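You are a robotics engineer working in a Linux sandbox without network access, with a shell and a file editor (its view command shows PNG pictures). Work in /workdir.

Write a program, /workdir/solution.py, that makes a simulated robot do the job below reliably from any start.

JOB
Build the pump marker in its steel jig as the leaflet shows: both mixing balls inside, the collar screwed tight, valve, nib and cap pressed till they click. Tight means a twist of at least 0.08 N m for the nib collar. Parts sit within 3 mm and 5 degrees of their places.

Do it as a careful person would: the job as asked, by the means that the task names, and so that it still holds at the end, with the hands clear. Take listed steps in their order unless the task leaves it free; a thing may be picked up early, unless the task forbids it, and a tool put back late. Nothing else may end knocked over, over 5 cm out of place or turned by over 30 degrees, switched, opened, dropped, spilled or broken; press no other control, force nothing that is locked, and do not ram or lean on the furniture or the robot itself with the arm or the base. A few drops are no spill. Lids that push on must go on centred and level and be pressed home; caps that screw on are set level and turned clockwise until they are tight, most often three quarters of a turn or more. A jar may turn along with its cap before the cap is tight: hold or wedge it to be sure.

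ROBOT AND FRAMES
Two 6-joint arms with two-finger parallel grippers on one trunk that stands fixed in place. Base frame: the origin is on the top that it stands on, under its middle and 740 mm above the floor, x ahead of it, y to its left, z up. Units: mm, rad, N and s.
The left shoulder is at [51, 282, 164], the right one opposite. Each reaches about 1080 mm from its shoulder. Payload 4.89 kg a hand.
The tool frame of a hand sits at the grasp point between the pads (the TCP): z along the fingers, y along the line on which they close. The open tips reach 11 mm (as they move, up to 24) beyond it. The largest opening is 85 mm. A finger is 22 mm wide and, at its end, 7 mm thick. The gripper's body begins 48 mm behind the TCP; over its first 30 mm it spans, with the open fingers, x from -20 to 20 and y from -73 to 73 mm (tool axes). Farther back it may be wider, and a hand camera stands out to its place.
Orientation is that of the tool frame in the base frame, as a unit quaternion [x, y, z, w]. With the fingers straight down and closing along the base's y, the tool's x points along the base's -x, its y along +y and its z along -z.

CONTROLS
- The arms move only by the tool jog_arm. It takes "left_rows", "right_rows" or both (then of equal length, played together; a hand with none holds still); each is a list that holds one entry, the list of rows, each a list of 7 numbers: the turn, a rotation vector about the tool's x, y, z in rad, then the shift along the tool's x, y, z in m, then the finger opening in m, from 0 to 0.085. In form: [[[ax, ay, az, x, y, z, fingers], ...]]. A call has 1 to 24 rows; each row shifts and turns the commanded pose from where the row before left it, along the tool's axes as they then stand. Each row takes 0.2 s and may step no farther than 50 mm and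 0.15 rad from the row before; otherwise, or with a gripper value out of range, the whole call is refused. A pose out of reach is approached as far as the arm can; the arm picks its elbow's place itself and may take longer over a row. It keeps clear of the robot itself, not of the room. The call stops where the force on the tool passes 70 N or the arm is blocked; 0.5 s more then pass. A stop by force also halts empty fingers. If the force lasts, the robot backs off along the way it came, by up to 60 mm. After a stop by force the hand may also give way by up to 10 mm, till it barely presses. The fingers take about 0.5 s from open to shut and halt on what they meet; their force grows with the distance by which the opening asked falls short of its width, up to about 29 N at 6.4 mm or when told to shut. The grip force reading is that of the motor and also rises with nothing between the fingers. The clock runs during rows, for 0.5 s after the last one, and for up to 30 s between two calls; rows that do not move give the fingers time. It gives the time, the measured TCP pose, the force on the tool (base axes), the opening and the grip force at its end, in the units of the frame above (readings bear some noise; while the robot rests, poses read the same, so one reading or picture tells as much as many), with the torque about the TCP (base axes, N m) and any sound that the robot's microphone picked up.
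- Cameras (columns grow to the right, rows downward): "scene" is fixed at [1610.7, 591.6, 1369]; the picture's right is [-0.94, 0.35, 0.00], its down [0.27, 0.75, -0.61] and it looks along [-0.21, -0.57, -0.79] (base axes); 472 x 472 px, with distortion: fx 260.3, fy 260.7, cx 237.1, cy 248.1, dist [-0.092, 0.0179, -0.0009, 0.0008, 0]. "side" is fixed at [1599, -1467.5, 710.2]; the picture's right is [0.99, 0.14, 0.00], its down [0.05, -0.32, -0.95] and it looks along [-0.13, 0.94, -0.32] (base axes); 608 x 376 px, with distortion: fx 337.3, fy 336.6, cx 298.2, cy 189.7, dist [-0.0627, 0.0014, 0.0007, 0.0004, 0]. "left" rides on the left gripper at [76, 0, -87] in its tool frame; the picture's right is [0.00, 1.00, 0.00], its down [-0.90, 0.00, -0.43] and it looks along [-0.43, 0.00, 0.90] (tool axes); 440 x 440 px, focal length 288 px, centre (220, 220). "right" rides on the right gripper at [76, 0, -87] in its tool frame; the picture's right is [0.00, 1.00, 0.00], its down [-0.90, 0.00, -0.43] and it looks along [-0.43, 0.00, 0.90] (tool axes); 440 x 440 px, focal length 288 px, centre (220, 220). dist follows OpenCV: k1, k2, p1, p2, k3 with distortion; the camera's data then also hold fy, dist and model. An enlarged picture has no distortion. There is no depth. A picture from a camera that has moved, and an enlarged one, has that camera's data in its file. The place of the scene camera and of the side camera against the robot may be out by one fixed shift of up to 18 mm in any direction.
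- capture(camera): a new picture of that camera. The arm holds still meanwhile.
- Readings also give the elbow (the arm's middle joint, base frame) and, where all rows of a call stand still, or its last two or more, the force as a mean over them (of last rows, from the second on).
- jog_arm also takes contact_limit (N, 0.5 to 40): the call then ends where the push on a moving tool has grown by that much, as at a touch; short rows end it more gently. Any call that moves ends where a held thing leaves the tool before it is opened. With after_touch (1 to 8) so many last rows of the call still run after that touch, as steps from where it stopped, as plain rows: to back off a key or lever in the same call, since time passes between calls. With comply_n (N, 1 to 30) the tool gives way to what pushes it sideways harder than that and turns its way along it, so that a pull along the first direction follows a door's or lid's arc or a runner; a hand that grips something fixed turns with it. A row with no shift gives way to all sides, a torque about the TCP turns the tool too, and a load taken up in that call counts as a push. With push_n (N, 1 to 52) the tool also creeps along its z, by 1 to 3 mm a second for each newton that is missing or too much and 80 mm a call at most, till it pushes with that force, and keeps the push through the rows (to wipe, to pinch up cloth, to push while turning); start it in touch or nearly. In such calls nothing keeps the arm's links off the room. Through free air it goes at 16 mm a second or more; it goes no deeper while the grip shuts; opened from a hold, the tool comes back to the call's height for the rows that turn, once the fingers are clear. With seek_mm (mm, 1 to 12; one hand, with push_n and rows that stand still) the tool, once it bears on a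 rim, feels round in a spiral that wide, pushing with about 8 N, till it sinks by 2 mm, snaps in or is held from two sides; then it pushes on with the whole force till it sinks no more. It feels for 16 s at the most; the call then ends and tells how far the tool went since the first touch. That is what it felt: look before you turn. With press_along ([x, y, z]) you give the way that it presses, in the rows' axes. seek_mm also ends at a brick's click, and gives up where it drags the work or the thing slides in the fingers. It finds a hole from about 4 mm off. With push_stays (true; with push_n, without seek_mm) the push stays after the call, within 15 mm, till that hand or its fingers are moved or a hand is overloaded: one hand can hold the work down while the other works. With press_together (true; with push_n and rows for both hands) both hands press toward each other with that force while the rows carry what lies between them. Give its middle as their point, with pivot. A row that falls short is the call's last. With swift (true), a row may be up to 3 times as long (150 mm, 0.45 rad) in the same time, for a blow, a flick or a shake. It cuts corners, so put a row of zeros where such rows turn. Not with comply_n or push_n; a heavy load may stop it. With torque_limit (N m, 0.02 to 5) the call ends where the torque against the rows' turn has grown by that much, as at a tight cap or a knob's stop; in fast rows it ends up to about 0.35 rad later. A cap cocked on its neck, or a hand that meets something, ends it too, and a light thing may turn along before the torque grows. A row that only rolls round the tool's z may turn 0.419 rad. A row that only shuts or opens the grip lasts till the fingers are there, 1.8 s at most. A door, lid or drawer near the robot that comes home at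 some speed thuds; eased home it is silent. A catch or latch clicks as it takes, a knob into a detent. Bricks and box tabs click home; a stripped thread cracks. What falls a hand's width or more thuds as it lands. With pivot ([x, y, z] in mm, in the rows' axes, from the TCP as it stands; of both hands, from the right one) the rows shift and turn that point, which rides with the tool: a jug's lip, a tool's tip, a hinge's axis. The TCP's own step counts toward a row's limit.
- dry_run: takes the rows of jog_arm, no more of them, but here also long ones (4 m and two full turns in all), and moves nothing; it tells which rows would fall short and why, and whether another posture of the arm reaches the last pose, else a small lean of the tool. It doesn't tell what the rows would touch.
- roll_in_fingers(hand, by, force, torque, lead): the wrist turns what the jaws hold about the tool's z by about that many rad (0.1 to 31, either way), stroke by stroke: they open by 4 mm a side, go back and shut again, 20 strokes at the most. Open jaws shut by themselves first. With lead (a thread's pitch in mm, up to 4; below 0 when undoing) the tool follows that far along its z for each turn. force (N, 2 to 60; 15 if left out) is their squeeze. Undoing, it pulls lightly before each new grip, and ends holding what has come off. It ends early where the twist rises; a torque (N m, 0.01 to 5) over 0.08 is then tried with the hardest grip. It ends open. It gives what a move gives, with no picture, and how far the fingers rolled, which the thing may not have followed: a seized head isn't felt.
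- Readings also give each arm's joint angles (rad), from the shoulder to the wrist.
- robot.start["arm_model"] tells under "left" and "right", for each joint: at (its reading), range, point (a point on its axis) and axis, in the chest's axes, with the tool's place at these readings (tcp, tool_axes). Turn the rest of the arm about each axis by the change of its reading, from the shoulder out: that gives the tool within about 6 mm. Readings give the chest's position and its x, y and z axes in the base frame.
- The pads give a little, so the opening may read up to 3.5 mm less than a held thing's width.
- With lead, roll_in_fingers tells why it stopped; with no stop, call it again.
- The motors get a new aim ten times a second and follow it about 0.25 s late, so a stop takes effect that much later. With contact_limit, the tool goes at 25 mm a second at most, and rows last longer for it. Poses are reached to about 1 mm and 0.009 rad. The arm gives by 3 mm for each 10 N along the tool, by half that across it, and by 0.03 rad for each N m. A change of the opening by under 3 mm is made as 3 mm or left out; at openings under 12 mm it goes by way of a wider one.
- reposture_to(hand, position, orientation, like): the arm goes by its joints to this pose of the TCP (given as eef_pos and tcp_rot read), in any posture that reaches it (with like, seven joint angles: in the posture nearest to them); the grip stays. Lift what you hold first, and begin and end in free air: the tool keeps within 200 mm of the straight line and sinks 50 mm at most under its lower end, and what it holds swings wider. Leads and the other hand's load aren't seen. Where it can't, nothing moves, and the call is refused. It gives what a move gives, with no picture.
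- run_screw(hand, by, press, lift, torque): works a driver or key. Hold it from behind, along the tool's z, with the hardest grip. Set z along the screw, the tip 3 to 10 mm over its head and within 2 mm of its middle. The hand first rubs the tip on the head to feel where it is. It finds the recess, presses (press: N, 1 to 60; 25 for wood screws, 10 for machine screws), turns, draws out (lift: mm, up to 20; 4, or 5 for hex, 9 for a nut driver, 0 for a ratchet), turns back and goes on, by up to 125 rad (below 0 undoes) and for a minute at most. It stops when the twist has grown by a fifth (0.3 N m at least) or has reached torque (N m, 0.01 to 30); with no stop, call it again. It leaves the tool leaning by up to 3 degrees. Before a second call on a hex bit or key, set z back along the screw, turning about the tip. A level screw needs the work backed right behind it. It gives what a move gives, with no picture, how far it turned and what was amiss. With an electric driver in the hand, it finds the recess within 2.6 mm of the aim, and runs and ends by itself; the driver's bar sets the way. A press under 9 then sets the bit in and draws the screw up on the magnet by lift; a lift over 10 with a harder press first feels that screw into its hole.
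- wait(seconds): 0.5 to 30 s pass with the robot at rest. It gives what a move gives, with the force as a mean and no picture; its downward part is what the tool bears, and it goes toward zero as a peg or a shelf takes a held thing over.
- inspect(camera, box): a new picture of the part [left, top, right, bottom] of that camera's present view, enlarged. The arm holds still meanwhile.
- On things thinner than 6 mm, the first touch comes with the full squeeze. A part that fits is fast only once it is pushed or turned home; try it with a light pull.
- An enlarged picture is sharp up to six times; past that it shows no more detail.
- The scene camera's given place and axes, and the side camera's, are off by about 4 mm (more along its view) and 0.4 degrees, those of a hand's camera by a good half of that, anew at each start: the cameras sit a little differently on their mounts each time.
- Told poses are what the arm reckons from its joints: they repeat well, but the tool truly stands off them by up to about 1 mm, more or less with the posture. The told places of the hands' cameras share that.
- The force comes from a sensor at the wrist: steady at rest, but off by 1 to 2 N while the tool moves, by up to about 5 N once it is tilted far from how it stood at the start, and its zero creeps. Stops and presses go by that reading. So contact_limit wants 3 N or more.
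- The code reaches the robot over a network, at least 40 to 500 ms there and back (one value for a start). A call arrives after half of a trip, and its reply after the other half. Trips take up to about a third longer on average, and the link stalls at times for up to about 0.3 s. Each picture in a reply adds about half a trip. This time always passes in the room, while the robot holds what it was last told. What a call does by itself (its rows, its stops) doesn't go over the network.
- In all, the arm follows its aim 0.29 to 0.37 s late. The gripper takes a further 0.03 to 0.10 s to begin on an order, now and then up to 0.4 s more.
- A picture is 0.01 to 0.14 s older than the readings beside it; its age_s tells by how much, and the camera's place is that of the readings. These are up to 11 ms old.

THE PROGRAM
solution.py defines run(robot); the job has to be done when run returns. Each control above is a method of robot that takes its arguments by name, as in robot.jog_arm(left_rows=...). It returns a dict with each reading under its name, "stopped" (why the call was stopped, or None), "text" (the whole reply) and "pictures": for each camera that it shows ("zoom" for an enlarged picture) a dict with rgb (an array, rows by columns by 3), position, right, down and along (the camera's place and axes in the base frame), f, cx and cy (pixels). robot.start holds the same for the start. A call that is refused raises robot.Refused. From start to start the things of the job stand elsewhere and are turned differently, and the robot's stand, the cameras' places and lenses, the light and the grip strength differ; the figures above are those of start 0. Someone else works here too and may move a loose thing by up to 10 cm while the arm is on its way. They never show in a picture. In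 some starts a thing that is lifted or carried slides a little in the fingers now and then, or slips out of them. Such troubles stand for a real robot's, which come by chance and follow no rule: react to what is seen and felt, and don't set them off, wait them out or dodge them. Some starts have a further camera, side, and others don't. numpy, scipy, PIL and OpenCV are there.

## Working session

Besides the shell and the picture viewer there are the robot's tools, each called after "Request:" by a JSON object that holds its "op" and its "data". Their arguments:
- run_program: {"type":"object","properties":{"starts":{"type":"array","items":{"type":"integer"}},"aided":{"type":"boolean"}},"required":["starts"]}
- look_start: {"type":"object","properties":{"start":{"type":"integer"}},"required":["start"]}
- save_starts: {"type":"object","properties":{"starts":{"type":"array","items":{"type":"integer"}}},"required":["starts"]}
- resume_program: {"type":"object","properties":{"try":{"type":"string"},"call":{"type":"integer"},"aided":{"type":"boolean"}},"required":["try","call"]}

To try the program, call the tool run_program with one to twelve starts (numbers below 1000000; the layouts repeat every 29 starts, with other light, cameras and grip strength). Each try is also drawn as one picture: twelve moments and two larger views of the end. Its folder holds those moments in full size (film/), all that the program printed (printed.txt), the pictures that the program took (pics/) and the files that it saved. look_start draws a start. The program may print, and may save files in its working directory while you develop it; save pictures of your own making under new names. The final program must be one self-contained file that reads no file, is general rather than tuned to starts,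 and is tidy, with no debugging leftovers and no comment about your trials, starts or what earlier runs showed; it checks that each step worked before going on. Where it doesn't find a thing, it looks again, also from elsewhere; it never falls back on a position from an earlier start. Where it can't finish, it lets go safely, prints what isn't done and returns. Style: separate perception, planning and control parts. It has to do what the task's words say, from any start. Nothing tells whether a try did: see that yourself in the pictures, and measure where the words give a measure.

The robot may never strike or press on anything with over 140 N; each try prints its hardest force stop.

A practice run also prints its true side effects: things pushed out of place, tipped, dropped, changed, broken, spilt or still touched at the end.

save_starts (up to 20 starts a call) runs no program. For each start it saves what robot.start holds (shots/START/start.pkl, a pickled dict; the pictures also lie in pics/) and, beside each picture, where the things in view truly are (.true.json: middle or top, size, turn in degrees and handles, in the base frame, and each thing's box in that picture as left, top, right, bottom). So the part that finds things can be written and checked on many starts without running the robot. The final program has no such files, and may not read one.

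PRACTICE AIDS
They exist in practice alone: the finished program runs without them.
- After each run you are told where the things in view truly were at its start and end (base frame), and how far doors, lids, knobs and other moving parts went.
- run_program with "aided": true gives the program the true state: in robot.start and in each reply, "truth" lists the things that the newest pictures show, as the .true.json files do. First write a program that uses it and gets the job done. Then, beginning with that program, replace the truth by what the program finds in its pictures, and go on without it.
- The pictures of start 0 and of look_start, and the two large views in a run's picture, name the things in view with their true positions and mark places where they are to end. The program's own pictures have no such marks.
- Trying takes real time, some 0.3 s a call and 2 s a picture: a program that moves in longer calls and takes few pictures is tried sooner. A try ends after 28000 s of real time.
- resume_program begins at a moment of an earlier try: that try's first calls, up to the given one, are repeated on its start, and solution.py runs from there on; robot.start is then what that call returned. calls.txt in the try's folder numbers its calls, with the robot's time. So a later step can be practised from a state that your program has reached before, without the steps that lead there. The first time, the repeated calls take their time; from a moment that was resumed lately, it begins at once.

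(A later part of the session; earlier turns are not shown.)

```bash
cd /workdir && ls && wc -l src/* && cat build.py && cat src/00_base.py src/10_shapes.py
```

```text
build.py
dev.py
dev_shape.py
dev_shape2.py
dev_shape3.py
devlib.py
exp1.py
exp2.py
exp3.py
exp4.py
exp5.py
exp6.py
exp7.py
exp8.py
exp9.py
exp_common.py
lib0.py
mont.py
par.sh
pics
runs
shots
show_truth.py
solution.py
src
start0
t.py
t2.py
t3.py
t4.py
t5.py
t6.py
t7.py
t8.py
v
  124 src/00_base.py
  258 src/10_shapes.py
  168 src/20_fit.py
  282 src/22_search.py
   11 src/26_calibrate.py
   30 src/28_measure.py
  169 src/40_arm.py
  163 src/45_grasp.py
   45 src/47_regrasp.py
   63 src/50_control.py
   25 src/55_camera.py
 1338 total
import glob,sys
parts=sorted(glob.glob('/workdir/src/*.py'))+sys.argv[1:]
open('/workdir/solution.py','w').write(''.join(open(p).read() for p in parts))
"""Builds the pump marker in its steel jig.

The left hand does the work; its camera finds every part by fitting a model of the part's edges to
enlarged pictures. Lengths are in mm, angles in rad; a pose is a 4 x 4 matrix in the base frame.

The file has five parts: geometry, models of the things, perception, planning, control and the job.
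"""
import collections
import copy
import functools
import math
from dataclasses import dataclass, replace

import cv2
import numpy as np
from scipy import ndimage
from scipy.spatial.transform import Rotation


# ======================================================================================================
# Geometry
# ======================================================================================================

UP = np.array([0.0, 0.0, 1.0])


def unit(v):
    v = np.asarray(v, float)
    return v / np.maximum(np.linalg.norm(v, axis=-1, keepdims=True), 1e-12)


def turn(vector):
    return cv2.Rodrigues(np.asarray(vector, float))[0]


def turn_vector(rotation):
    return Rotation.from_matrix(rotation[:3, :3]).as_rotvec()


def frame(rotation=np.eye(3), position=(0.0, 0.0, 0.0)):
    pose = np.eye(4)
    pose[:3, :3], pose[:3, 3] = rotation, position
    return pose


def shift(x=0.0, y=0.0, z=0.0):
    return frame(position=(x, y, z))


def spin(angle):
    return frame(turn(UP * angle))


def inverse(pose):
    return frame(pose[:3, :3].T, -pose[:3, :3].T @ pose[:3, 3])


def carry(pose, points):
    return np.asarray(points, float) @ pose[:3, :3].T + pose[:3, 3]


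def heading(angle):
    return np.array([math.cos(angle), math.sin(angle), 0.0])


def bearing(vector):
    return math.atan2(vector[1], vector[0])


def angle_between(a, b):
    return math.acos(float(np.clip(unit(a) @ unit(b), -1, 1)))


def wrap(angle, period=2 * math.pi):
    return (angle + period / 2) % period - period / 2


def tipped(tilt, towards):
    """The rotation that tips the z axis by `tilt` towards the given compass angle."""
    return turn(UP * towards) @ turn([0, tilt, 0])


def aligning(a, b):
    """The smallest rotation that takes direction a to direction b."""
    axis = np.cross(a, b)
    return turn(unit(axis) * angle_between(a, b)) if np.linalg.norm(axis) > 1e-9 else np.eye(3)


def nudged(pose, twist):
    """The pose moved in its own axes by twist = (x, y, z, turn about x, y, z)."""
    return pose @ frame(turn(twist[3:6]), twist[:3])


def between(a, b, share):
    """The pose that lies this share of the straight way from a to b."""
    return frame(a[:3, :3] @ turn(share * turn_vector(inverse(a) @ b)), a[:3, 3] + share * (b[:3, 3] - a[:3, 3]))


def apart(a, b):
    """The distance and the angle between two poses."""
    return float(np.linalg.norm(a[:3, 3] - b[:3, 3])), float(np.linalg.norm(turn_vector(inverse(a) @ b)))


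def raised(pose, height):
    return shift(z=height) @ pose


def downward(position, yaw=0.0):
    """The pose of the tool with its fingers straight down."""
    return frame(turn(UP * yaw) @ np.diag([-1.0, 1.0, -1.0]), position)


def box_distance(points, low, high):
    """Signed distance of points from a box that is aligned with the axes."""
    beyond = np.maximum(np.asarray(low) - points, points - np.asarray(high))
    return np.linalg.norm(np.maximum(beyond, 0), axis=-1) + np.minimum(beyond.max(axis=-1), 0)


def box_points(low, high, gap):
    axes = [np.linspace(a, b, 2 + int((b - a) / gap)) for a, b in zip(low, high)]
    grid = np.stack(np.meshgrid(*axes, indexing="ij"), axis=-1)
    shell = np.ones(grid.shape[:3], bool)
    shell[1:-1, 1:-1, 1:-1] = False
    return grid[shell]


# ======================================================================================================
# Models of the things
# ======================================================================================================

class Lathe:
    """A round or six-sided solid about z. Its profile (r, z) runs outwards, up, and back inwards.

    Each point of the profile makes a rim, save the `plain` ones; `smooth` ones show only against the background.
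    """

    CELL = 0.1
    RIM = 3.0

    def __init__(self, profile, six_sided=False, plain=(), smooth=()):
        self.profile = np.array(profile, float)
        self.six_sided, self.smooth = six_sided, smooth
        self.rims = [point for i, point in enumerate(self.profile) if point[0] > 0 and i not in plain + smooth]
        self.low = self.profile[:, 1].min() - self.RIM
        size = (self.profile.max(axis=0) + self.RIM - [0, self.low]) / self.CELL
        solid = np.zeros((int(size[1]) + 1, int(size[0]) + 1), np.uint8)
        cv2.fillPoly(solid, [np.round((self.profile - [0, self.low]) / self.CELL).astype(np.int32)], 1)
        self.depth = (ndimage.distance_transform_edt(solid) * self.CELL).astype(np.float32)

    def radius_of(self, points):
        x, y = np.abs(points[..., 0]), np.abs(points[..., 1])
        return np.maximum(x, 0.5 * x + 0.8660254 * y) if self.six_sided else np.hypot(x, y)

    def contains(self, points):
        rows = np.clip((points[..., 2] - self.low) / self.CELL + 0.5, 0, self.depth.shape[0] - 1).astype(int)
        columns = np.minimum(self.radius_of(points) / self.CELL + 0.5, self.depth.shape[1] - 1).astype(int)
        return self.depth[rows, columns] > 2.5 * self.CELL

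    def corners(self, r, z, count=24):
        if self.six_sided:
            count, r = 6, r / 0.8660254
        angles = (np.arange(count) + 0.5) * 2 * math.pi / count
        return np.c_[r * np.cos(angles), r * np.sin(angles), np.full(count, z)]

    def ring(self, r, z, gap):
        """Points and tangents round the solid at one point of its profile."""
        if self.six_sided:
            ends = self.corners(r, z)
            return join(line_samples(a, b, gap) for a, b in zip(ends, np.roll(ends, -1, axis=0)))
        points = self.corners(r, z, max(8, int(2 * math.pi * r / gap)))
        return points, np.c_[-points[:, 1], points[:, 0], np.zeros(len(points))] / r

    def flanks(self, eye, gap):
        """Points and tangents of the other edges: a hexagon's corners, or where a round wall turns away."""
        lines = []
        for i in self.smooth:
            points, tangents = self.ring(*self.profile[i], gap)
            out, up = ((eye - points) * unit(points * [1, 1, 0])).sum(axis=1), eye[2] - points[:, 2]
            (r0, z0), (r1, z1) = np.diff(self.profile[i - 1:i + 2], axis=0)
            turning = (z0 * out - r0 * up) * (z1 * out - r1 * up) < 0
            lines.append((points[turning], tangents[turning]))
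        for (r0, z0), (r1, z1) in zip(self.profile[:-1], self.profile[1:]):
            if math.hypot(r1 - r0, z1 - z0) < 0.7 * gap or z0 == z1 or max(r0, r1) <= 0:
                continue
            if self.six_sided:
                lines += [line_samples(a, b, gap) for a, b in zip(self.corners(r0, z0), self.corners(r1, z1))]
            elif z1 > z0:
                cosine = (r0 + (r1 - r0) * (eye[2] - z0) / (z1 - z0)) / max(math.hypot(eye[0], eye[1]), 1e-6)
                for side in (-1, 1) if abs(cosine) < 1 else ():
                    out = heading(bearing(eye) + side * math.acos(cosine))
                    lines.append(line_samples(out * r0 + UP * z0, out * r1 + UP * z1, gap))
        return lines


def line_samples(a, b, gap):
    count = max(1, int(np.linalg.norm(b - a) / gap))
    return a + np.outer((np.arange(count) + 0.5) / count, b - a), np.tile(unit(b - a), (count, 1))


def join(pieces):
    return tuple(np.concatenate(column) for column in zip(*pieces))


class Shape:
    """A thing made of lathes. Its frame is at its middle, with z up as it sits in the finished marker.

    `bands` give its outside coarsely, from the foot upwards, as (from z, to z, radius, paint). `holds` are the
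    walls that the fingers may take, as (from z, to z, radius), and `rests` the tilts at which it can lie or stand.
    """

    def __init__(self, name, lathes, bands, holds=(), rests=(0,)):
        self.name, self.bands, self.holds, self.rests = name, bands, holds, np.radians(rests)
        self.length = max(lathe.profile[:, 1].max() for lathe in lathes)
        self.radius = max(lathe.profile[:, 0].max() / (0.8660254 if lathe.six_sided else 1) for lathe in lathes)
        self.reach = math.hypot(self.length / 2, self.radius)
        self.lathes = lathes
        self.six_sided = any(lathe.six_sided for lathe in lathes)
        self.foot = UP * self.length / 2
        self._rims = {}
        steps = np.cumsum(np.minimum(0.4 * 1.15 ** np.arange(120), 2.0))
        self._steps = steps[steps < 2 * self.reach].astype(np.float32)
        self.band_corners = [(np.vstack([lathes[0 if i == 0 else -1].corners(radius, z, 16) for z in (low, high)])
                              - self.foot, paint) for i, (low, high, radius, paint) in enumerate(bands)]
        self.coarse_skin = self.skin(6.0)[0]

    def contains(self, points):
        return np.any([lathe.contains(points + self.foot) for lathe in self.lathes], axis=0)

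    def distance(self, points):
        """Signed distance of points from the bands."""
        z = points[..., 2] + self.length / 2
        nearest = np.inf
        for i, (low, high, radius, _) in enumerate(self.bands):
            out = self.lathes[0 if i == 0 else -1].radius_of(points) - radius
            up = np.maximum(low - z, z - high)
            nearest = np.minimum(nearest, np.hypot(np.maximum(out, 0), np.maximum(up, 0))
                                 + np.minimum(np.maximum(out, up), 0))
        return nearest

    def skin(self, gap=4.0):
        """Points on the outside of the bands, with the index of each point's band."""
        return join((ring, np.full(len(ring), i))
                    for i, (low, high, radius, _) in enumerate(self.bands)
                    for z in np.linspace(low, high, 2 + int((high - low) / gap))
                    for ring in [self.lathes[0 if i == 0 else -1].ring(radius, z, gap)[0] - self.foot])

    def hides(self, points, eye):
        """Which of the points the thing itself hides from the eye (both in the thing's frame)."""
        rays = points[:, None] + unit(eye - points)[:, None] * self._steps[None, :, None]
        return self.contains(rays).any(axis=1)

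    def edges(self, eye, gap):
        """Points and tangents of the edges that the eye sees, about `gap` apart."""
        gap = 1.25 ** round(math.log(gap, 1.25))
        if gap not in self._rims:
            self._rims[gap] = join(lathe.ring(r, z, gap) for lathe in self.lathes for r, z in lathe.rims)
        points, tangents = join([self._rims[gap]] + [line for lathe in self.lathes
                                                     for line in lathe.flanks(eye + self.foot, gap)])
        points = points - self.foot
        seen = ~self.hides(points, eye)
        return points[seen], tangents[seen]


class Sphere(Shape):
    def __init__(self, name, radius):
        angles = np.linspace(0, math.pi, 25)
        super().__init__(name, [Lathe(np.c_[radius * np.sin(angles), radius * (1 - np.cos(angles))])],
                         [(0, 2 * radius, radius, "steel")], holds=[(radius - 0.3, radius + 0.3, radius)])
        self.reach = radius
        self.band_corners = [(self.skin(3.0)[0], "steel")]

    def distance(self, points):
        return np.linalg.norm(points, axis=-1) - self.radius

    def skin(self, gap=4.0):
        points = unit(box_points([-self.radius] * 3, [self.radius] * 3, gap)) * self.radius
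        return np.vstack([points, -UP * self.radius]), np.zeros(len(points) + 1, int)

    def edges(self, eye, gap):
        points, tangents = self.lathes[0].ring(self.radius, 0.0, gap)
        facing = aligning(UP, unit(eye))
        return points @ facing.T, tangents @ facing.T


class Outline:
    """A flat thing that is known by the border of one face."""

    def __init__(self, name, corners):
        self.name = name
        self.corners = np.array(corners, float)
        self.reach = float(np.linalg.norm(self.corners, axis=1).max())

    def edges(self, eye, gap):
        return join(line_samples(a, b, gap) for a, b in zip(self.corners, np.roll(self.corners, -1, axis=0)))


JIG = Shape("jig", [Lathe([(0, 0), (45, 0), (45, 29), (44, 30), (16.85, 30), (14.85, 28), (14.85, 6), (0, 6)],
                          six_sided=True)], [(0, 30, 45, "steel")])
BARREL = Shape("barrel", [
    Lathe([(0, 0), (13.4, 0), (14.45, 1), (14.45, 25.6), (0, 25.6)], six_sided=True, plain=(1,)),
    Lathe([(0, 25), (14.15, 25), (14.15, 25.6), (14.15, 39.8), (14.15, 42), (14.15, 45.6), (14.15, 76.1), (14.15, 85),
           (12.2, 85), (12.2, 99), (10.1, 99), (9.4, 98), (9.4, 25.3), (0, 25.3)], plain=(1, 8, 11, 12))],
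    [(0, 25.6, 14.45, "black"), (25.6, 39.8, 14.15, "white"), (39.8, 47, 14.15, "pink"), (47, 76.1, 14.15, "black"),
     (76.1, 85, 14.15, "white"), (85, 99, 12.5, "white")], holds=[(26.5, 85, 14.15)], rests=(0, 65, 90))
BALL = Sphere("ball", 6.0)
VALVE = Shape("valve", [Lathe([(0, 0), (7.9, 0), (9.05, 1.4), (9.05, 12.2), (12.1, 12.2), (12.1, 14.3), (7.45, 14.3),
                               (7.45, 22.4), (6.1, 22.4), (6.1, 16.5), (2, 16.5), (2, 21), (0, 21)], plain=(2, 9, 10))],
              [(0, 12.2, 9.05, "blue"), (12.2, 14.3, 12.1, "blue"), (14.3, 22.4, 7.45, "blue")],
              holds=[(1.4, 12.2, 9.05), (12.2, 14.3, 12.1), (14.3, 22.4, 7.45)], rests=(0, 74, 118, 180))
COLLAR = Shape("collar", [Lathe([(13.7, 0), (15.5, 0), (15.85, 0.5), (15.85, 16.7), (15.85, 19.2), (11.35, 19.2),
                                 (11.35, 45), (9.2, 45), (8.3, 44), (8.3, 16.5), (13, 16.5), (13, 1), (13.7, 0)],
                                plain=(2, 8, 9, 10, 11, 12))],
               [(0, 19.2, 15.85, "black"), (19.2, 45, 11.35, "black")],
               holds=[(0.5, 19.2, 15.85), (19.2, 45, 11.35)], rests=(0, 100, 180))
NIB = Shape("nib", [Lathe([(0, 0), (7, 0), (8, 0.9), (8, 27.2), (7.3, 29.7), (5.3, 31.4), (2.4, 32), (0, 32)],
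                          smooth=(3, 4, 5, 6))],
            [(0, 28, 8, "white"), (28, 32, 7.3, "white")], holds=[(1, 27, 8)], rests=(0, 90))
CAP = Shape("cap", [Lathe([(13, 0), (15.4, 0), (15.4, 47.2), (14.6, 48), (0, 48), (0, 46), (11.6, 46), (11.6, 1.4),
                           (13, 0)], plain=(6, 8))], [(0, 48, 15.4, "pink")], holds=[(0, 47, 15.4)], rests=(0, 90, 180))

BOARD_TOP = 8.0
BOARD = Outline("board", [(x, y, BOARD_TOP) for x, y in ((-75, -100), (75, -100), (75, 100), (-75, 100))])
RING = Shape("ring", [Lathe([(0, 0), (5, 0), (5, 7), (0, 7)])], [(0, 7, 5, "black")])
RING_PLACES = [(44.0, -65.0, BOARD_TOP + 3.5), (44.0, -22.5, BOARD_TOP + 3.5)]
LEAFLET_LEAN = 0.5
LEAFLET_HEIGHT, LEAFLET_DEPTH = 265.0, 193.0
LEAFLET = Outline("leaflet", [(-z * math.tan(LEAFLET_LEAN), y, z) for y, z in
                              ((-210, 0), (210, 0), (210, LEAFLET_HEIGHT), (-210, LEAFLET_HEIGHT))])


# The hand, in the tool's frame.
CAMERA_MOUNT = frame(turn([0, -0.445, 0]) @ turn(UP * math.pi / 2), (76.0, 0.0, -87.0))
PAD_HALF_WIDTH, PAD_LENGTH = 11.0, 37.5


def tip_depth(opening):
    """How far the fingertips reach beyond the TCP."""
    return 24 - 57.15 + math.sqrt(57.15 ** 2 - (opening / 2 - 6.2) ** 2)


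def finger_boxes(opening):
    tip, half = tip_depth(opening), opening / 2
    one = [((-PAD_HALF_WIDTH, half, tip - PAD_LENGTH), (PAD_HALF_WIDTH, half + 7, tip)),
           ((-7.5, half + 7, tip - PAD_LENGTH), (7.5, half + 14, tip - 7)),
           ((-15, half, tip - 50), (15, half + 21, tip - PAD_LENGTH)),
           ((-18, max(half - 8, 0), -48), (18, min(half + 43, 75), tip - 45))]
    return one + [((low[0], -high[1], low[2]), (high[0], -low[1], high[2])) for low, high in one]


BODY_BOXES = [((-20, -73, -103), (20, 73, -48)), ((-38, -38, -160), (38, 38, -100)),
              ((-56, -22, -125), (-30, 22, -84)), ((60, -15, -120), (100, 15, -84)), ((37, -6, -130), (75, 6, -105))]
WRIST_BOX = ((-55, -55, -300), (55, 55, -150))
OTHER_HAND = Outline("right hand", [(0, 0, -300), (100, 75, 0)])


@dataclass(eq=False)
class Thing:
    shape: object
    pose: np.ndarray
    score: float = 0.0

    @property
    def position(self):
        return self.pose[:3, 3]

    @property
    def axis(self):
        return self.pose[:3, 2]

    def distance(self, points):
        """Signed distance of points (base frame) from the thing."""
        local = carry(inverse(self.pose), points)
        if self.shape is BOARD:
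            return box_distance(local, BOARD.corners[0] - 30 * UP, BOARD.corners[2])
        if self.shape is OTHER_HAND:
            return np.min([box_distance(local, *box) for box in finger_boxes(85) + BODY_BOXES + [WRIST_BOX]], axis=0)
        if self.shape is LEAFLET:
            face = local @ [math.cos(LEAFLET_LEAN), 0, math.sin(LEAFLET_LEAN)]
            back = (local + [LEAFLET_DEPTH, 0, 0]) @ [-0.985, 0, 0.175]
            section = np.maximum.reduce([face, back, local[..., 2] - LEAFLET_HEIGHT])
            return box_distance(np.stack([section, local[..., 1]], axis=-1), (-np.inf, -211), (0, 211))
        return self.shape.distance(local)
```

```bash
cd /workdir && cat src/20_fit.py src/22_search.py
```

```text
# ======================================================================================================
# Perception
# ======================================================================================================

class View:
    """One picture with the pose of its camera (x right, y down, z along the view).

    `hands` are the pose and the opening of each hand that may be in the picture.
    """

    def __init__(self, picture, correction=np.eye(4), hands=()):
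        self.hands = hands
        self.rgb = np.ascontiguousarray(picture["rgb"][..., :3])
        axes = np.column_stack([picture["right"], picture["down"], picture["along"]])
        self.told = frame(Rotation.from_matrix(axes).as_matrix(), picture["position"])
        self.pose = self.told @ correction
        self.f = float(picture["f"])
        self.centre = np.array([picture["cx"], picture["cy"]], float) - 0.5
        self.size = np.array(self.rgb.shape[1::-1])
        self._tensors = {}

    @property
    def eye(self):
        return self.pose[:3, 3]

    def pixels(self, local):
        return self.centre + self.f * local[..., :2] / np.maximum(local[..., 2:], 1e-3)

    def project(self, points):
        return self.pixels(carry(inverse(self.pose), points))

    def inside(self, pixels, margin=0):
        return np.all((pixels >= margin) & (pixels <= self.size - 1 - margin), axis=-1)

    def shows(self, point):
        return bool(self.inside(self.project(point), 8) and not self.behind_hands(point[None])[0])

    def reduced(self, factor):
        """The same view with pixels about `factor` times as large."""
        small = copy.copy(self)
        small.size = np.round(self.size / factor).astype(int)
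        small.rgb = cv2.resize(self.rgb.astype(np.float32), tuple(map(int, small.size)), interpolation=cv2.INTER_AREA)
        small.f = self.f * small.size[0] / self.size[0]
        small.centre = (self.centre + 0.5) * small.size / self.size - 0.5
        return small

    def on_level(self, pixels, z):
        """Where the rays of these pixels meet the level plane at height z."""
        pixels = np.asarray(pixels, float)
        rays = np.concatenate([(pixels - self.centre) / self.f, np.ones_like(pixels[..., :1])], axis=-1)
        rays = rays @ self.pose[:3, :3].T
        return self.eye + rays * (z - self.eye[2]) / np.minimum(rays[..., 2:], -1e-3)

    def behind_hands(self, points):
        """Which points (base frame) a hand hides."""
        hidden = np.zeros(len(points), bool)
        for pose, opening in self.hands:
            eye = carry(inverse(pose), self.eye)
            rays = carry(inverse(pose), points) - eye + 1e-9
            for low, high in np.array(finger_boxes(opening) + BODY_BOXES + [WRIST_BOX]):
                if box_distance(eye, low, high) > 8:
                    first, second = (low - 0.4 - eye) / rays, (high + 0.4 - eye) / rays
                    enter, leave = np.minimum(first, second).max(axis=1), np.maximum(first, second).min(axis=1)
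                    hidden |= (enter < leave) & (enter < 1) & (leave > 0)
        return hidden

    def tensor(self, blur):
        """Colour gradient tensor (xx, xy, yy) per pixel, in units of the picture's own grain."""
        if blur not in self._tensors:
            smooth = cv2.GaussianBlur(np.log(self.rgb.astype(np.float32) + 25), (0, 0), blur)
            gx, gy = cv2.Sobel(smooth, cv2.CV_32F, 1, 0) / 8, cv2.Sobel(smooth, cv2.CV_32F, 0, 1) / 8
            tensor = np.dstack([(gx * gx).sum(axis=2), (gx * gy).sum(axis=2), (gy * gy).sum(axis=2)])
            grain = float(np.median(tensor[..., 0] + tensor[..., 2]))
            self._tensors[blur] = tensor / (6 * grain + (0.02 / blur) ** 2)
        return self._tensors[blur]

    def edges_across(self, pixels, normals, reach, blur):
        """Edges along each normal: their offsets in pixels and their strengths (0 to 1, 0 where there is none)."""
        step = max(1.0, 0.8 * blur)
        offsets = np.arange(-math.ceil(reach / step) - 1, math.ceil(reach / step) + 2) * step
        grid = (pixels[:, None] + normals[:, None] * offsets[None, :, None]).astype(np.float32)
        tensor = cv2.remap(self.tensor(blur), grid[..., 0], grid[..., 1], cv2.INTER_LINEAR)
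        nx, ny = normals[:, :1], normals[:, 1:]
        across = np.maximum(tensor[..., 0] * nx * nx + 2 * tensor[..., 1] * nx * ny + tensor[..., 2] * ny * ny, 0)
        along = np.maximum(tensor[..., 0] + tensor[..., 2] - across, 0)
        slope = np.sqrt(across)
        before, here, after = slope[:, :-2], slope[:, 1:-1], slope[:, 2:]
        peak = (here > before) & (here >= after)
        fraction = np.where(peak, 0.5 * (after - before) / np.maximum(2 * here - before - after, 1e-9), 0)
        square = across[:, 1:-1]
        return offsets[1:-1] + fraction * step, peak * square / (square + 1 + 8 * along[:, 1:-1])


@dataclass
class Sight:
    """A shape as one view shows it, behind the hands and the other things that may cover it."""
    view: View
    shape: Shape
    others: tuple = ()

    STEPS = np.cumsum(np.minimum(0.8 * 1.15 ** np.arange(45), 4.0))

    def hidden(self, points):
        """Which points (base frame) the camera can't see."""
        covered = self.view.behind_hands(points)
        rays = unit(self.view.eye - points)
        for thing in self.others:
            offsets = thing.position - points
            near = np.linalg.norm(np.cross(offsets, rays), axis=1) < thing.shape.reach
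            if near.any():
                marched = points[near, None] + rays[near, None] * self.STEPS[:, None]
                covered[near] |= thing.distance(marched).min(axis=1) < -0.3
        return covered

    def outline(self, local_pose, gap):
        """The shape's edge points in sight, with their pixels and normals in the picture."""
        eye = inverse(local_pose)[:3, 3]
        points, tangents = self.shape.edges(eye, gap)
        local = carry(local_pose, points)
        pixels = self.view.pixels(local)
        run = self.view.pixels(carry(local_pose, points + 0.01 * tangents)) - pixels
        keep = self.view.inside(pixels, 3) & (np.linalg.norm(run, axis=1) > 0.003 * self.view.f / local[:, 2])
        keep &= ~self.hidden(carry(self.view.pose, local))
        return points[keep], pixels[keep], unit(run[keep][:, ::-1] * [1, -1])


def fit_edges(sights, place, spread, widths, start=None, samples=60):
    """Fits numbers x so that the shapes' edges lie on the pictures' edges.

    place(x) gives each sight's shape in its camera's frame, `spread` is how far each number is expected to
    lie from zero, and `widths` are the search widths in mm, coarse to fine. Returns x and, for each sight, the
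    share of its edge points that found an edge.
    """
    spread = np.asarray(spread, float)
    x = np.zeros(len(spread)) if start is None else np.array(start, float)
    deltas = np.diag(np.minimum(spread, 1.0) * 1e-3)
    shares = [0.0] * len(sights)
    for width in widths:
        poses, moved = place(x), [place(x + delta) for delta in deltas]
        blocks = []
        for i, sight in enumerate(sights):
            scale = sight.view.f / max(poses[i][2, 3], 30.0)
            points, pixels, normals = sight.outline(poses[i], 2 * math.pi * sight.shape.reach / samples)
            if len(points) < 4:
                shares[i] = 0.0
                continue
            sigma = max(width * scale, 0.8)
            blur = 1.0 if sigma < 6 else 2.0
            offsets, strengths = sight.view.edges_across(pixels, normals, 3 * sigma, blur)
            slopes = np.column_stack([((sight.view.pixels(carry(other[i], points)) - pixels) * normals).sum(axis=1)
                                      for other in moved]) / np.diag(deltas)
            blocks.append((i, offsets / sigma, strengths, slopes / sigma))
        step = np.zeros(len(x))
        for _ in range(5):
            matrix, pull = np.diag(1 / spread ** 2), -(x + step) / spread ** 2
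            for i, offsets, strengths, slopes in blocks:
                misses = offsets - (slopes @ step)[:, None]
                votes = strengths * np.exp(-0.5 * misses ** 2)
                total = votes.sum(axis=1)
                weight = 1 / (total + 0.15)
                matrix = matrix + slopes.T @ (slopes * (total * weight)[:, None])
                pull = pull + slopes.T @ ((votes * misses).sum(axis=1) * weight)
                shares[i] = float(votes.max(axis=1).mean())
            step += np.linalg.solve(matrix, pull)
        x = x + step
    return x, shares


def ramp(values, none, full):
    return np.clip((values - none) / (full - none), 0, 1).astype(np.float32)


def tones(rgb):
    """Each pixel's warmth (red over blue), greenness and lightness, as logarithms that a colour cast only shifts."""
    red, green, blue = np.moveaxis(np.log(cv2.GaussianBlur(rgb.astype(np.float32), (0, 0), 0.6) + 8), -1, 0)
    return red - blue, green - (red + blue) / 2, blue


def bench_tone(views):
    """The bench's warmth and greenness: the commonest in these pictures, leaning to the greener."""
    warm, green, _ = (np.ravel(tone) for tone in tones(np.vstack([view.reduced(4).rgb for view in views])))
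    counts, warms, greens = np.histogram2d(warm, green, (np.arange(-0.6, 0.45, 0.02), np.arange(-0.1, 0.3, 0.005)))
    counts = ndimage.gaussian_filter(counts, 2) * np.exp(15 * greens[:-1])
    i, j = np.unravel_index(counts.argmax(), counts.shape)
    return warms[i] + 0.01, greens[j] + 0.0025


def glints(view, cell):
    """How much lighter each pixel is than all that lies round it at a ball's radius; `cell` is a pixel's size."""
    light = cv2.GaussianBlur(np.log(view.rgb[..., 2].astype(np.float32) + 8), (0, 0), 1.0 / cell)
    size = int(BALL.radius / cell)
    ring = np.abs(np.hypot(*np.mgrid[-size:size + 1, -size:size + 1]) - 0.85 * BALL.radius / cell) < 0.55
    return light - cv2.dilate(light, ring.astype(np.uint8))


class Paints:
    """How much each cell of a picture looks like each paint, from 0 to 1."""

    CELL = 1.5
    MARGIN = 90

    def __init__(self, view, bench):
        self.sharp = view
        self.view = view.reduced(self.CELL * view.f / view.eye[2])
        warm, green, light = tones(self.view.rgb)
        warm, green = warm - bench[0], green - bench[1]
        plain = (np.abs(warm) < 0.12) & (np.abs(green) < 0.03)
        if plain.mean() > 0.1:
            warm, green = warm - np.median(warm[plain]), green - np.median(green[plain])
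        pink, blue = ramp(green, -0.3, -0.55), ramp(warm, -0.28, -0.5)
        wood = ramp(warm, 0.27, 0.42) * ramp(green, -0.16, -0.08)
        grey = ramp(green, -0.02, -0.055) * (1 - np.maximum.reduce([pink, blue, wood]))
        top = (1 - np.maximum.reduce([pink, blue, wood, grey])) * ramp(green, 0.12, 0.06)
        ground = top + wood
        light = light - cv2.GaussianBlur(light * ground, (0, 0), 14) / (cv2.GaussianBlur(ground, (0, 0), 14) + 1e-6)
        dark = np.maximum(grey, ramp(light, -0.6, -1.0))
        self.maps = {"pink": pink, "blue": blue, "wood": wood, "ground": ground, "steel": grey,
                     "black": dark * ramp(light, 0.1, -0.3), "white": grey * ramp(light, -0.3, 0.3)}
        self.maps["glint"] = glints(self.view, self.CELL)
        self.in_sight = ~self.view.behind_hands(self.view.on_level(self.cells(), 0).reshape(-1, 3)).reshape(top.shape)
        wide = cv2.morphologyEx(((top > 0.6) & self.in_sight).astype(np.uint8), cv2.MORPH_OPEN, np.ones((9, 9)))
        self.on_bench = self.hull(np.argwhere(wide)[:, ::-1]) & self.in_sight

    def cells(self):
        return np.stack(np.meshgrid(*map(np.arange, self.view.size)), axis=-1)

    def hull(self, pixels):
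        mask = np.zeros(self.view.size[::-1], np.uint8)
        if len(pixels):
            cv2.fillConvexPoly(mask, cv2.convexHull(np.round(np.clip(pixels, -4000, 4000)).astype(np.int32)), 1)
        return mask > 0

    def explain(self, thing):
        """Takes a known thing out of the picture, so that nothing else is found in its place."""
        if thing.shape is LEAFLET:
            self.on_bench &= ~self.hull(self.view.project(carry(thing.pose, LEAFLET.corners)))
        elif isinstance(thing.shape, Shape):
            mask = np.any([self.hull(band) for band, _ in band_outlines(self.view, thing)], axis=0)
            mask = ndimage.binary_dilation(mask)
            for paint, values in self.maps.items():
                values[mask] = paint == "ground"

    def spots(self, shape, count):
        """The likeliest cells to belong to this shape: (likelihood, pixel)."""
        values = np.max([self.maps[paint] for *_, paint in shape.bands], axis=0) * self.on_bench
        size = 0.5 * shape.radius / self.CELL
        blob = cv2.GaussianBlur(values, (0, 0), size) - 0.5 * cv2.GaussianBlur(values, (0, 0), 2.5 * size)
        peaks = (blob == ndimage.maximum_filter(blob, 1 + int(2 * shape.reach / self.CELL))) & (blob > 0.1)
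        return sorted(((blob[row, column], np.array([column, row], float)) for row, column in np.argwhere(peaks)),
                      key=lambda spot: -spot[0])[:count]

    def match(self, thing, slack):
        """How well the thing's paints, with ground round them, fit within `slack` mm: (score, shift in cells)."""
        bands = band_outlines(self.view, thing)
        every = np.concatenate([band for band, _ in bands])
        corner = np.floor(every.min(axis=0)).astype(int) - 5
        labels = np.zeros((np.ceil(every.max(axis=0)).astype(int) + 6 - corner)[::-1], np.uint8)
        names = sorted({paint for _, paint in bands})
        for band, paint in bands:
            cv2.fillConvexPoly(labels, cv2.convexHull(np.round(8 * (band - corner)).astype(np.int32)),
                               1 + names.index(paint), cv2.LINE_8, 3)
        inside = labels > 0
        around = cv2.dilate(labels, np.ones((7, 7))) > cv2.dilate(labels, np.ones((3, 3)))
        layers = [(name, 0.7 * (labels == 1 + i) / inside.sum()) for i, name in enumerate(names)]
        reach = int(slack / self.CELL)
        size = np.array(labels.shape[::-1]) + 2 * reach
        cut = np.array([[1, 0, reach - corner[0]], [0, 1, reach - corner[1]]], float)
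        scores = sum(cv2.matchTemplate(cv2.warpAffine(self.maps[name], cut, tuple(map(int, size)), flags=cv2.INTER_NEAREST),
                                       weights.astype(np.float32), cv2.TM_CCORR)
                     for name, weights in layers + [("ground", 0.3 * around / around.sum())])
        _, best, _, place = cv2.minMaxLoc(scores)
        return best, np.array(place) - reach


def band_outlines(view, thing):
    """The pixels that span each band of a thing, with its paint, from the farthest band to the nearest."""
    bands = [(view.project(carry(thing.pose, points)), paint) for points, paint in thing.shape.band_corners]
    return bands if thing.axis @ (view.eye - thing.position) > 0 else bands[::-1]


def ground_level(board, points):
    """The height of the bench or the board under these points."""
    if board is None:
        return np.zeros(len(points))
    return BOARD_TOP * (np.abs(carry(inverse(board.pose), points)[:, :2]) < BOARD.corners[2, :2]).all(axis=1)


def resting(shape, rotation, view, pixel, board):
    """A thing that is turned this way, lies on the ground and has its middle at this pixel."""
    skin = shape.coarse_skin @ rotation.T
    position = view.on_level(pixel, shape.radius)
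    for _ in range(2):
        position = view.on_level(pixel, (ground_level(board, skin + position) - skin[:, 2]).max())
    return Thing(shape, frame(rotation, position))


def rest_rotations(shape, tilt):
    """The ways to turn a shape that rests at this tilt."""
    count = 24 if math.sin(tilt) > 0.1 else 4 if shape.six_sided else 1
    return [tipped(tilt, towards) for towards in np.arange(count) * math.pi / 12]


def refit(thing, views, others=(), slack=3.0, samples=50):
    """The thing with its edges fitted to the views that show it; its score is the share of edges borne out."""
    views = [view for view in views if view.shows(thing.position)]
    if not views:
        return None
    sights = [Sight(view, thing.shape, others) for view in views]
    lean = 0.002 if abs(thing.axis[2]) > 0.99 else 0.07 * slack
    spread = np.array([slack, slack, slack if len(views) > 1 else 1.0, lean, lean, 0.1 if thing.shape.six_sided else 1e-3])
    finest = min(np.linalg.norm(view.eye - thing.position) / view.f for view in views)
    widths = [width for width in (4, 2.8, 2, 1.4, 1, 0.7, 0.5, 0.35, 0.25) if 0.8 * finest < width <= slack]

    def moved(x):
        return shift(*x[:3]) @ thing.pose @ frame(turn(x[3:]))

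    x, shares = fit_edges(sights, lambda x: [inverse(view.pose) @ moved(x) for view in views], spread,
                          widths + widths[-1:], samples=samples)
    return Thing(thing.shape, moved(x), float(np.mean(shares)))


def guesses_at(shape, paints, pixel, board):
    """The few ways to rest near this pixel that match the paints best, the best one first."""
    kept = []
    for tilt in shape.rests:
        guesses = []
        for rotation in rest_rotations(shape, tilt):
            score, offset = paints.match(resting(shape, rotation, paints.view, pixel, board), shape.reach)
            guesses.append(replace(resting(shape, rotation, paints.view, pixel + offset, board), score=score))
        guesses.sort(key=lambda guess: -guess.score)
        kept += guesses[:1] + [guess for guess in guesses if angle_between(guess.axis, guesses[0].axis) > 1.5][:1]
    kept.sort(key=lambda guess: -guess.score)
    return [guess for guess in kept if guess.score > kept[0].score - 0.2]


def search(shape, pictures, board, others):
    """The things of this shape that the pictures seem to show, the likeliest first."""
    spots = sorted(((likelihood, paints, pixel) for paints in pictures for likelihood, pixel in paints.spots(shape, 4)),
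                   key=lambda spot: -spot[0])[:8]
    views, found = [paints.sharp for paints in pictures], []
    for guesses, paints in sorted(((guesses_at(shape, paints, pixel, board), paints) for _, paints, pixel in spots),
                                  key=lambda item: -item[0][0].score):
        if guesses[0].score < 0.4 or any(apart(guesses[0].pose, thing.pose)[0] < 1.6 * shape.radius for thing in found):
            continue
        fits = [fit for guess in guesses for fit in [refit(guess, views, others)] if fit is not None]
        for fit in fits:
            fit.score *= paints.match(fit, 2)[0]
        if fits:
            found.append(max(fits, key=lambda fit: fit.score))
    return sorted(found, key=lambda thing: -thing.score)


def search_balls(pictures, board):
    """The glints on the bench that may be balls, the brightest first."""
    spots, found = [], []
    for paints in pictures:
        values = paints.maps["glint"] * paints.on_bench
        for row, column in np.argwhere((values == ndimage.maximum_filter(values, 7)) & (values > 0.12)):
            if paints.view.inside(np.array([column, row]), 4):
                spots.append(resting(BALL, np.eye(3), paints.view, (column, row), board))
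                spots[-1].score = float(values[row, column])
    for spot in sorted(spots, key=lambda spot: -spot.score):
        if all(np.linalg.norm((spot.position - ball.position)[:2]) > 9 for ball in found):
            found.append(spot)
    return found


def variants(thing, board):
    """The other ways in which a roughly known thing may lie: turned end for end, tipped, or at another height."""
    if thing.shape is BALL:
        return [shift(*thing.position[:2], level + BALL.radius) for level in (0, BOARD_TOP)]
    if thing.shape is JIG:
        return [thing.pose]
    level = unit(np.cross(UP, thing.axis))
    leans = (0, -0.35, 0.35) if abs(thing.axis[2]) < 0.99 else (0,)
    poses = [frame(turn(level * lean) @ thing.pose[:3, :3], thing.position) for lean in leans]
    if thing.shape is not BARREL:
        poses += [pose @ frame(turn([math.pi, 0, 0])) for pose in poses]
    return poses


def closer_fit(thing, views, others):
    """The best of a thing's variants in these close views, and by how much it beats those turned end for end."""
    slack = 2.0 if thing.shape is BALL else 3.0
    fits = [fit for pose in variants(thing, None) for fit in [refit(Thing(thing.shape, pose), views, others, slack, 40)] if fit]
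    best = max(fits, key=lambda fit: fit.score)
    rivals = sorted((fit for fit in fits if fit.axis @ best.axis < 0), key=lambda fit: -fit.score)[:1]
    fits = sorted((refit(fit, views, others, 0.8, 120) for fit in [best] + rivals), key=lambda fit: -fit.score)
    return fits[0], fits[0].score - (fits[1].score if rivals else 0)


class Plan:
    """The bench's top, pieced together from several pictures."""

    CELL = 3.0
    LOW, HIGH = np.array([50.0, -450.0]), np.array([850.0, 600.0])

    def __init__(self, pictures):
        self.pictures = pictures

    def layer(self, paint, z):
        """+1 where any picture shows this paint, -1 where they show another, 0 where none shows the bench."""
        x, y = np.meshgrid(*(np.arange(low, high, self.CELL) for low, high in zip(self.LOW, self.HIGH)))
        best = np.full(x.shape, -2.0, np.float32)
        for paints in self.pictures:
            pixels = paints.view.project(np.stack([x, y, np.full_like(x, z)], axis=-1)).astype(np.float32)
            values = 2 * paints.maps[paint] * (paints.on_bench if paint == "wood" else 1) - 1
            values = np.where(paints.in_sight, values, -2).astype(np.float32)
            best = np.maximum(best, cv2.remap(values, pixels[..., 0], pixels[..., 1], cv2.INTER_NEAREST, borderValue=-2))
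        return np.where(best < -1.5, 0, best).astype(np.float32)

    def find(self, layer, boxes, yaws):
        """The level pose at which boxes (low, high, weight) gather most from the layer, and that share."""
        half = int(max(np.linalg.norm(np.abs([low, high]).max(axis=0)) for low, high, _ in boxes) / self.CELL) + 1
        offsets = np.stack(np.meshgrid(*[np.arange(-half, half + 1) * self.CELL] * 2), axis=-1)
        best = (-np.inf, None)
        for yaw in yaws:
            local = offsets @ turn(UP * yaw)[:2, :2]
            weights = sum(weight * (box_distance(local, low, high) < 0) for low, high, weight in boxes)
            scores = cv2.filter2D(layer, -1, (weights / np.abs(weights).sum()).astype(np.float32), borderType=cv2.BORDER_CONSTANT)
            _, score, _, place = cv2.minMaxLoc(scores)
            best = max(best, (score, shift(*(self.LOW + self.CELL * np.array(place))) @ spin(yaw)), key=lambda b: b[0])
        return best

    def outline(self, shape, score, pose):
        sights = [Sight(paints.sharp, shape) for paints in self.pictures]

        def moved(x):
            return pose @ shift(x[0], x[1]) @ spin(x[2])

        fits = [fit_edges(sights, lambda x: [inverse(sight.view.pose) @ moved(x) for sight in sights], [4, 10, 0.02],
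                          [2.5, 1.5, 1, 0.7], start=[0, aside, 0], samples=150) for aside in (-8, 0, 8)]
        return Thing(shape, moved(max(fits, key=lambda fit: sum(fit[1]))[0]), score)

    def board(self):
        """The board and the two rings that stand on it."""
        corner = BOARD.corners[2, :2]
        boxes = [(-corner, corner, 2), (-corner - 15, corner + 15, -1)]
        board = self.outline(BOARD, *self.find(self.layer("wood", BOARD_TOP), boxes, np.radians(np.arange(-90, 90, 3))))
        ends = [[Thing(RING, board.pose @ spin(angle) @ shift(*place)) for place in RING_PLACES] for angle in (0, math.pi)]
        return [board] + max(ends, key=lambda rings: sum(
            max([paints.match(ring, 5)[0] for paints in self.pictures if paints.view.shows(ring.position)], default=0)
            for ring in rings))

    def leaflet(self):
        half = LEAFLET.corners[1, 1]
        boxes = [((-25, -half), (0, half), -2), ((-25, -half - 30), (25, half + 30), 1)]
        return self.outline(LEAFLET, *self.find(self.layer("ground", 0), boxes, np.radians(np.arange(-45, 45, 1.5))))
```

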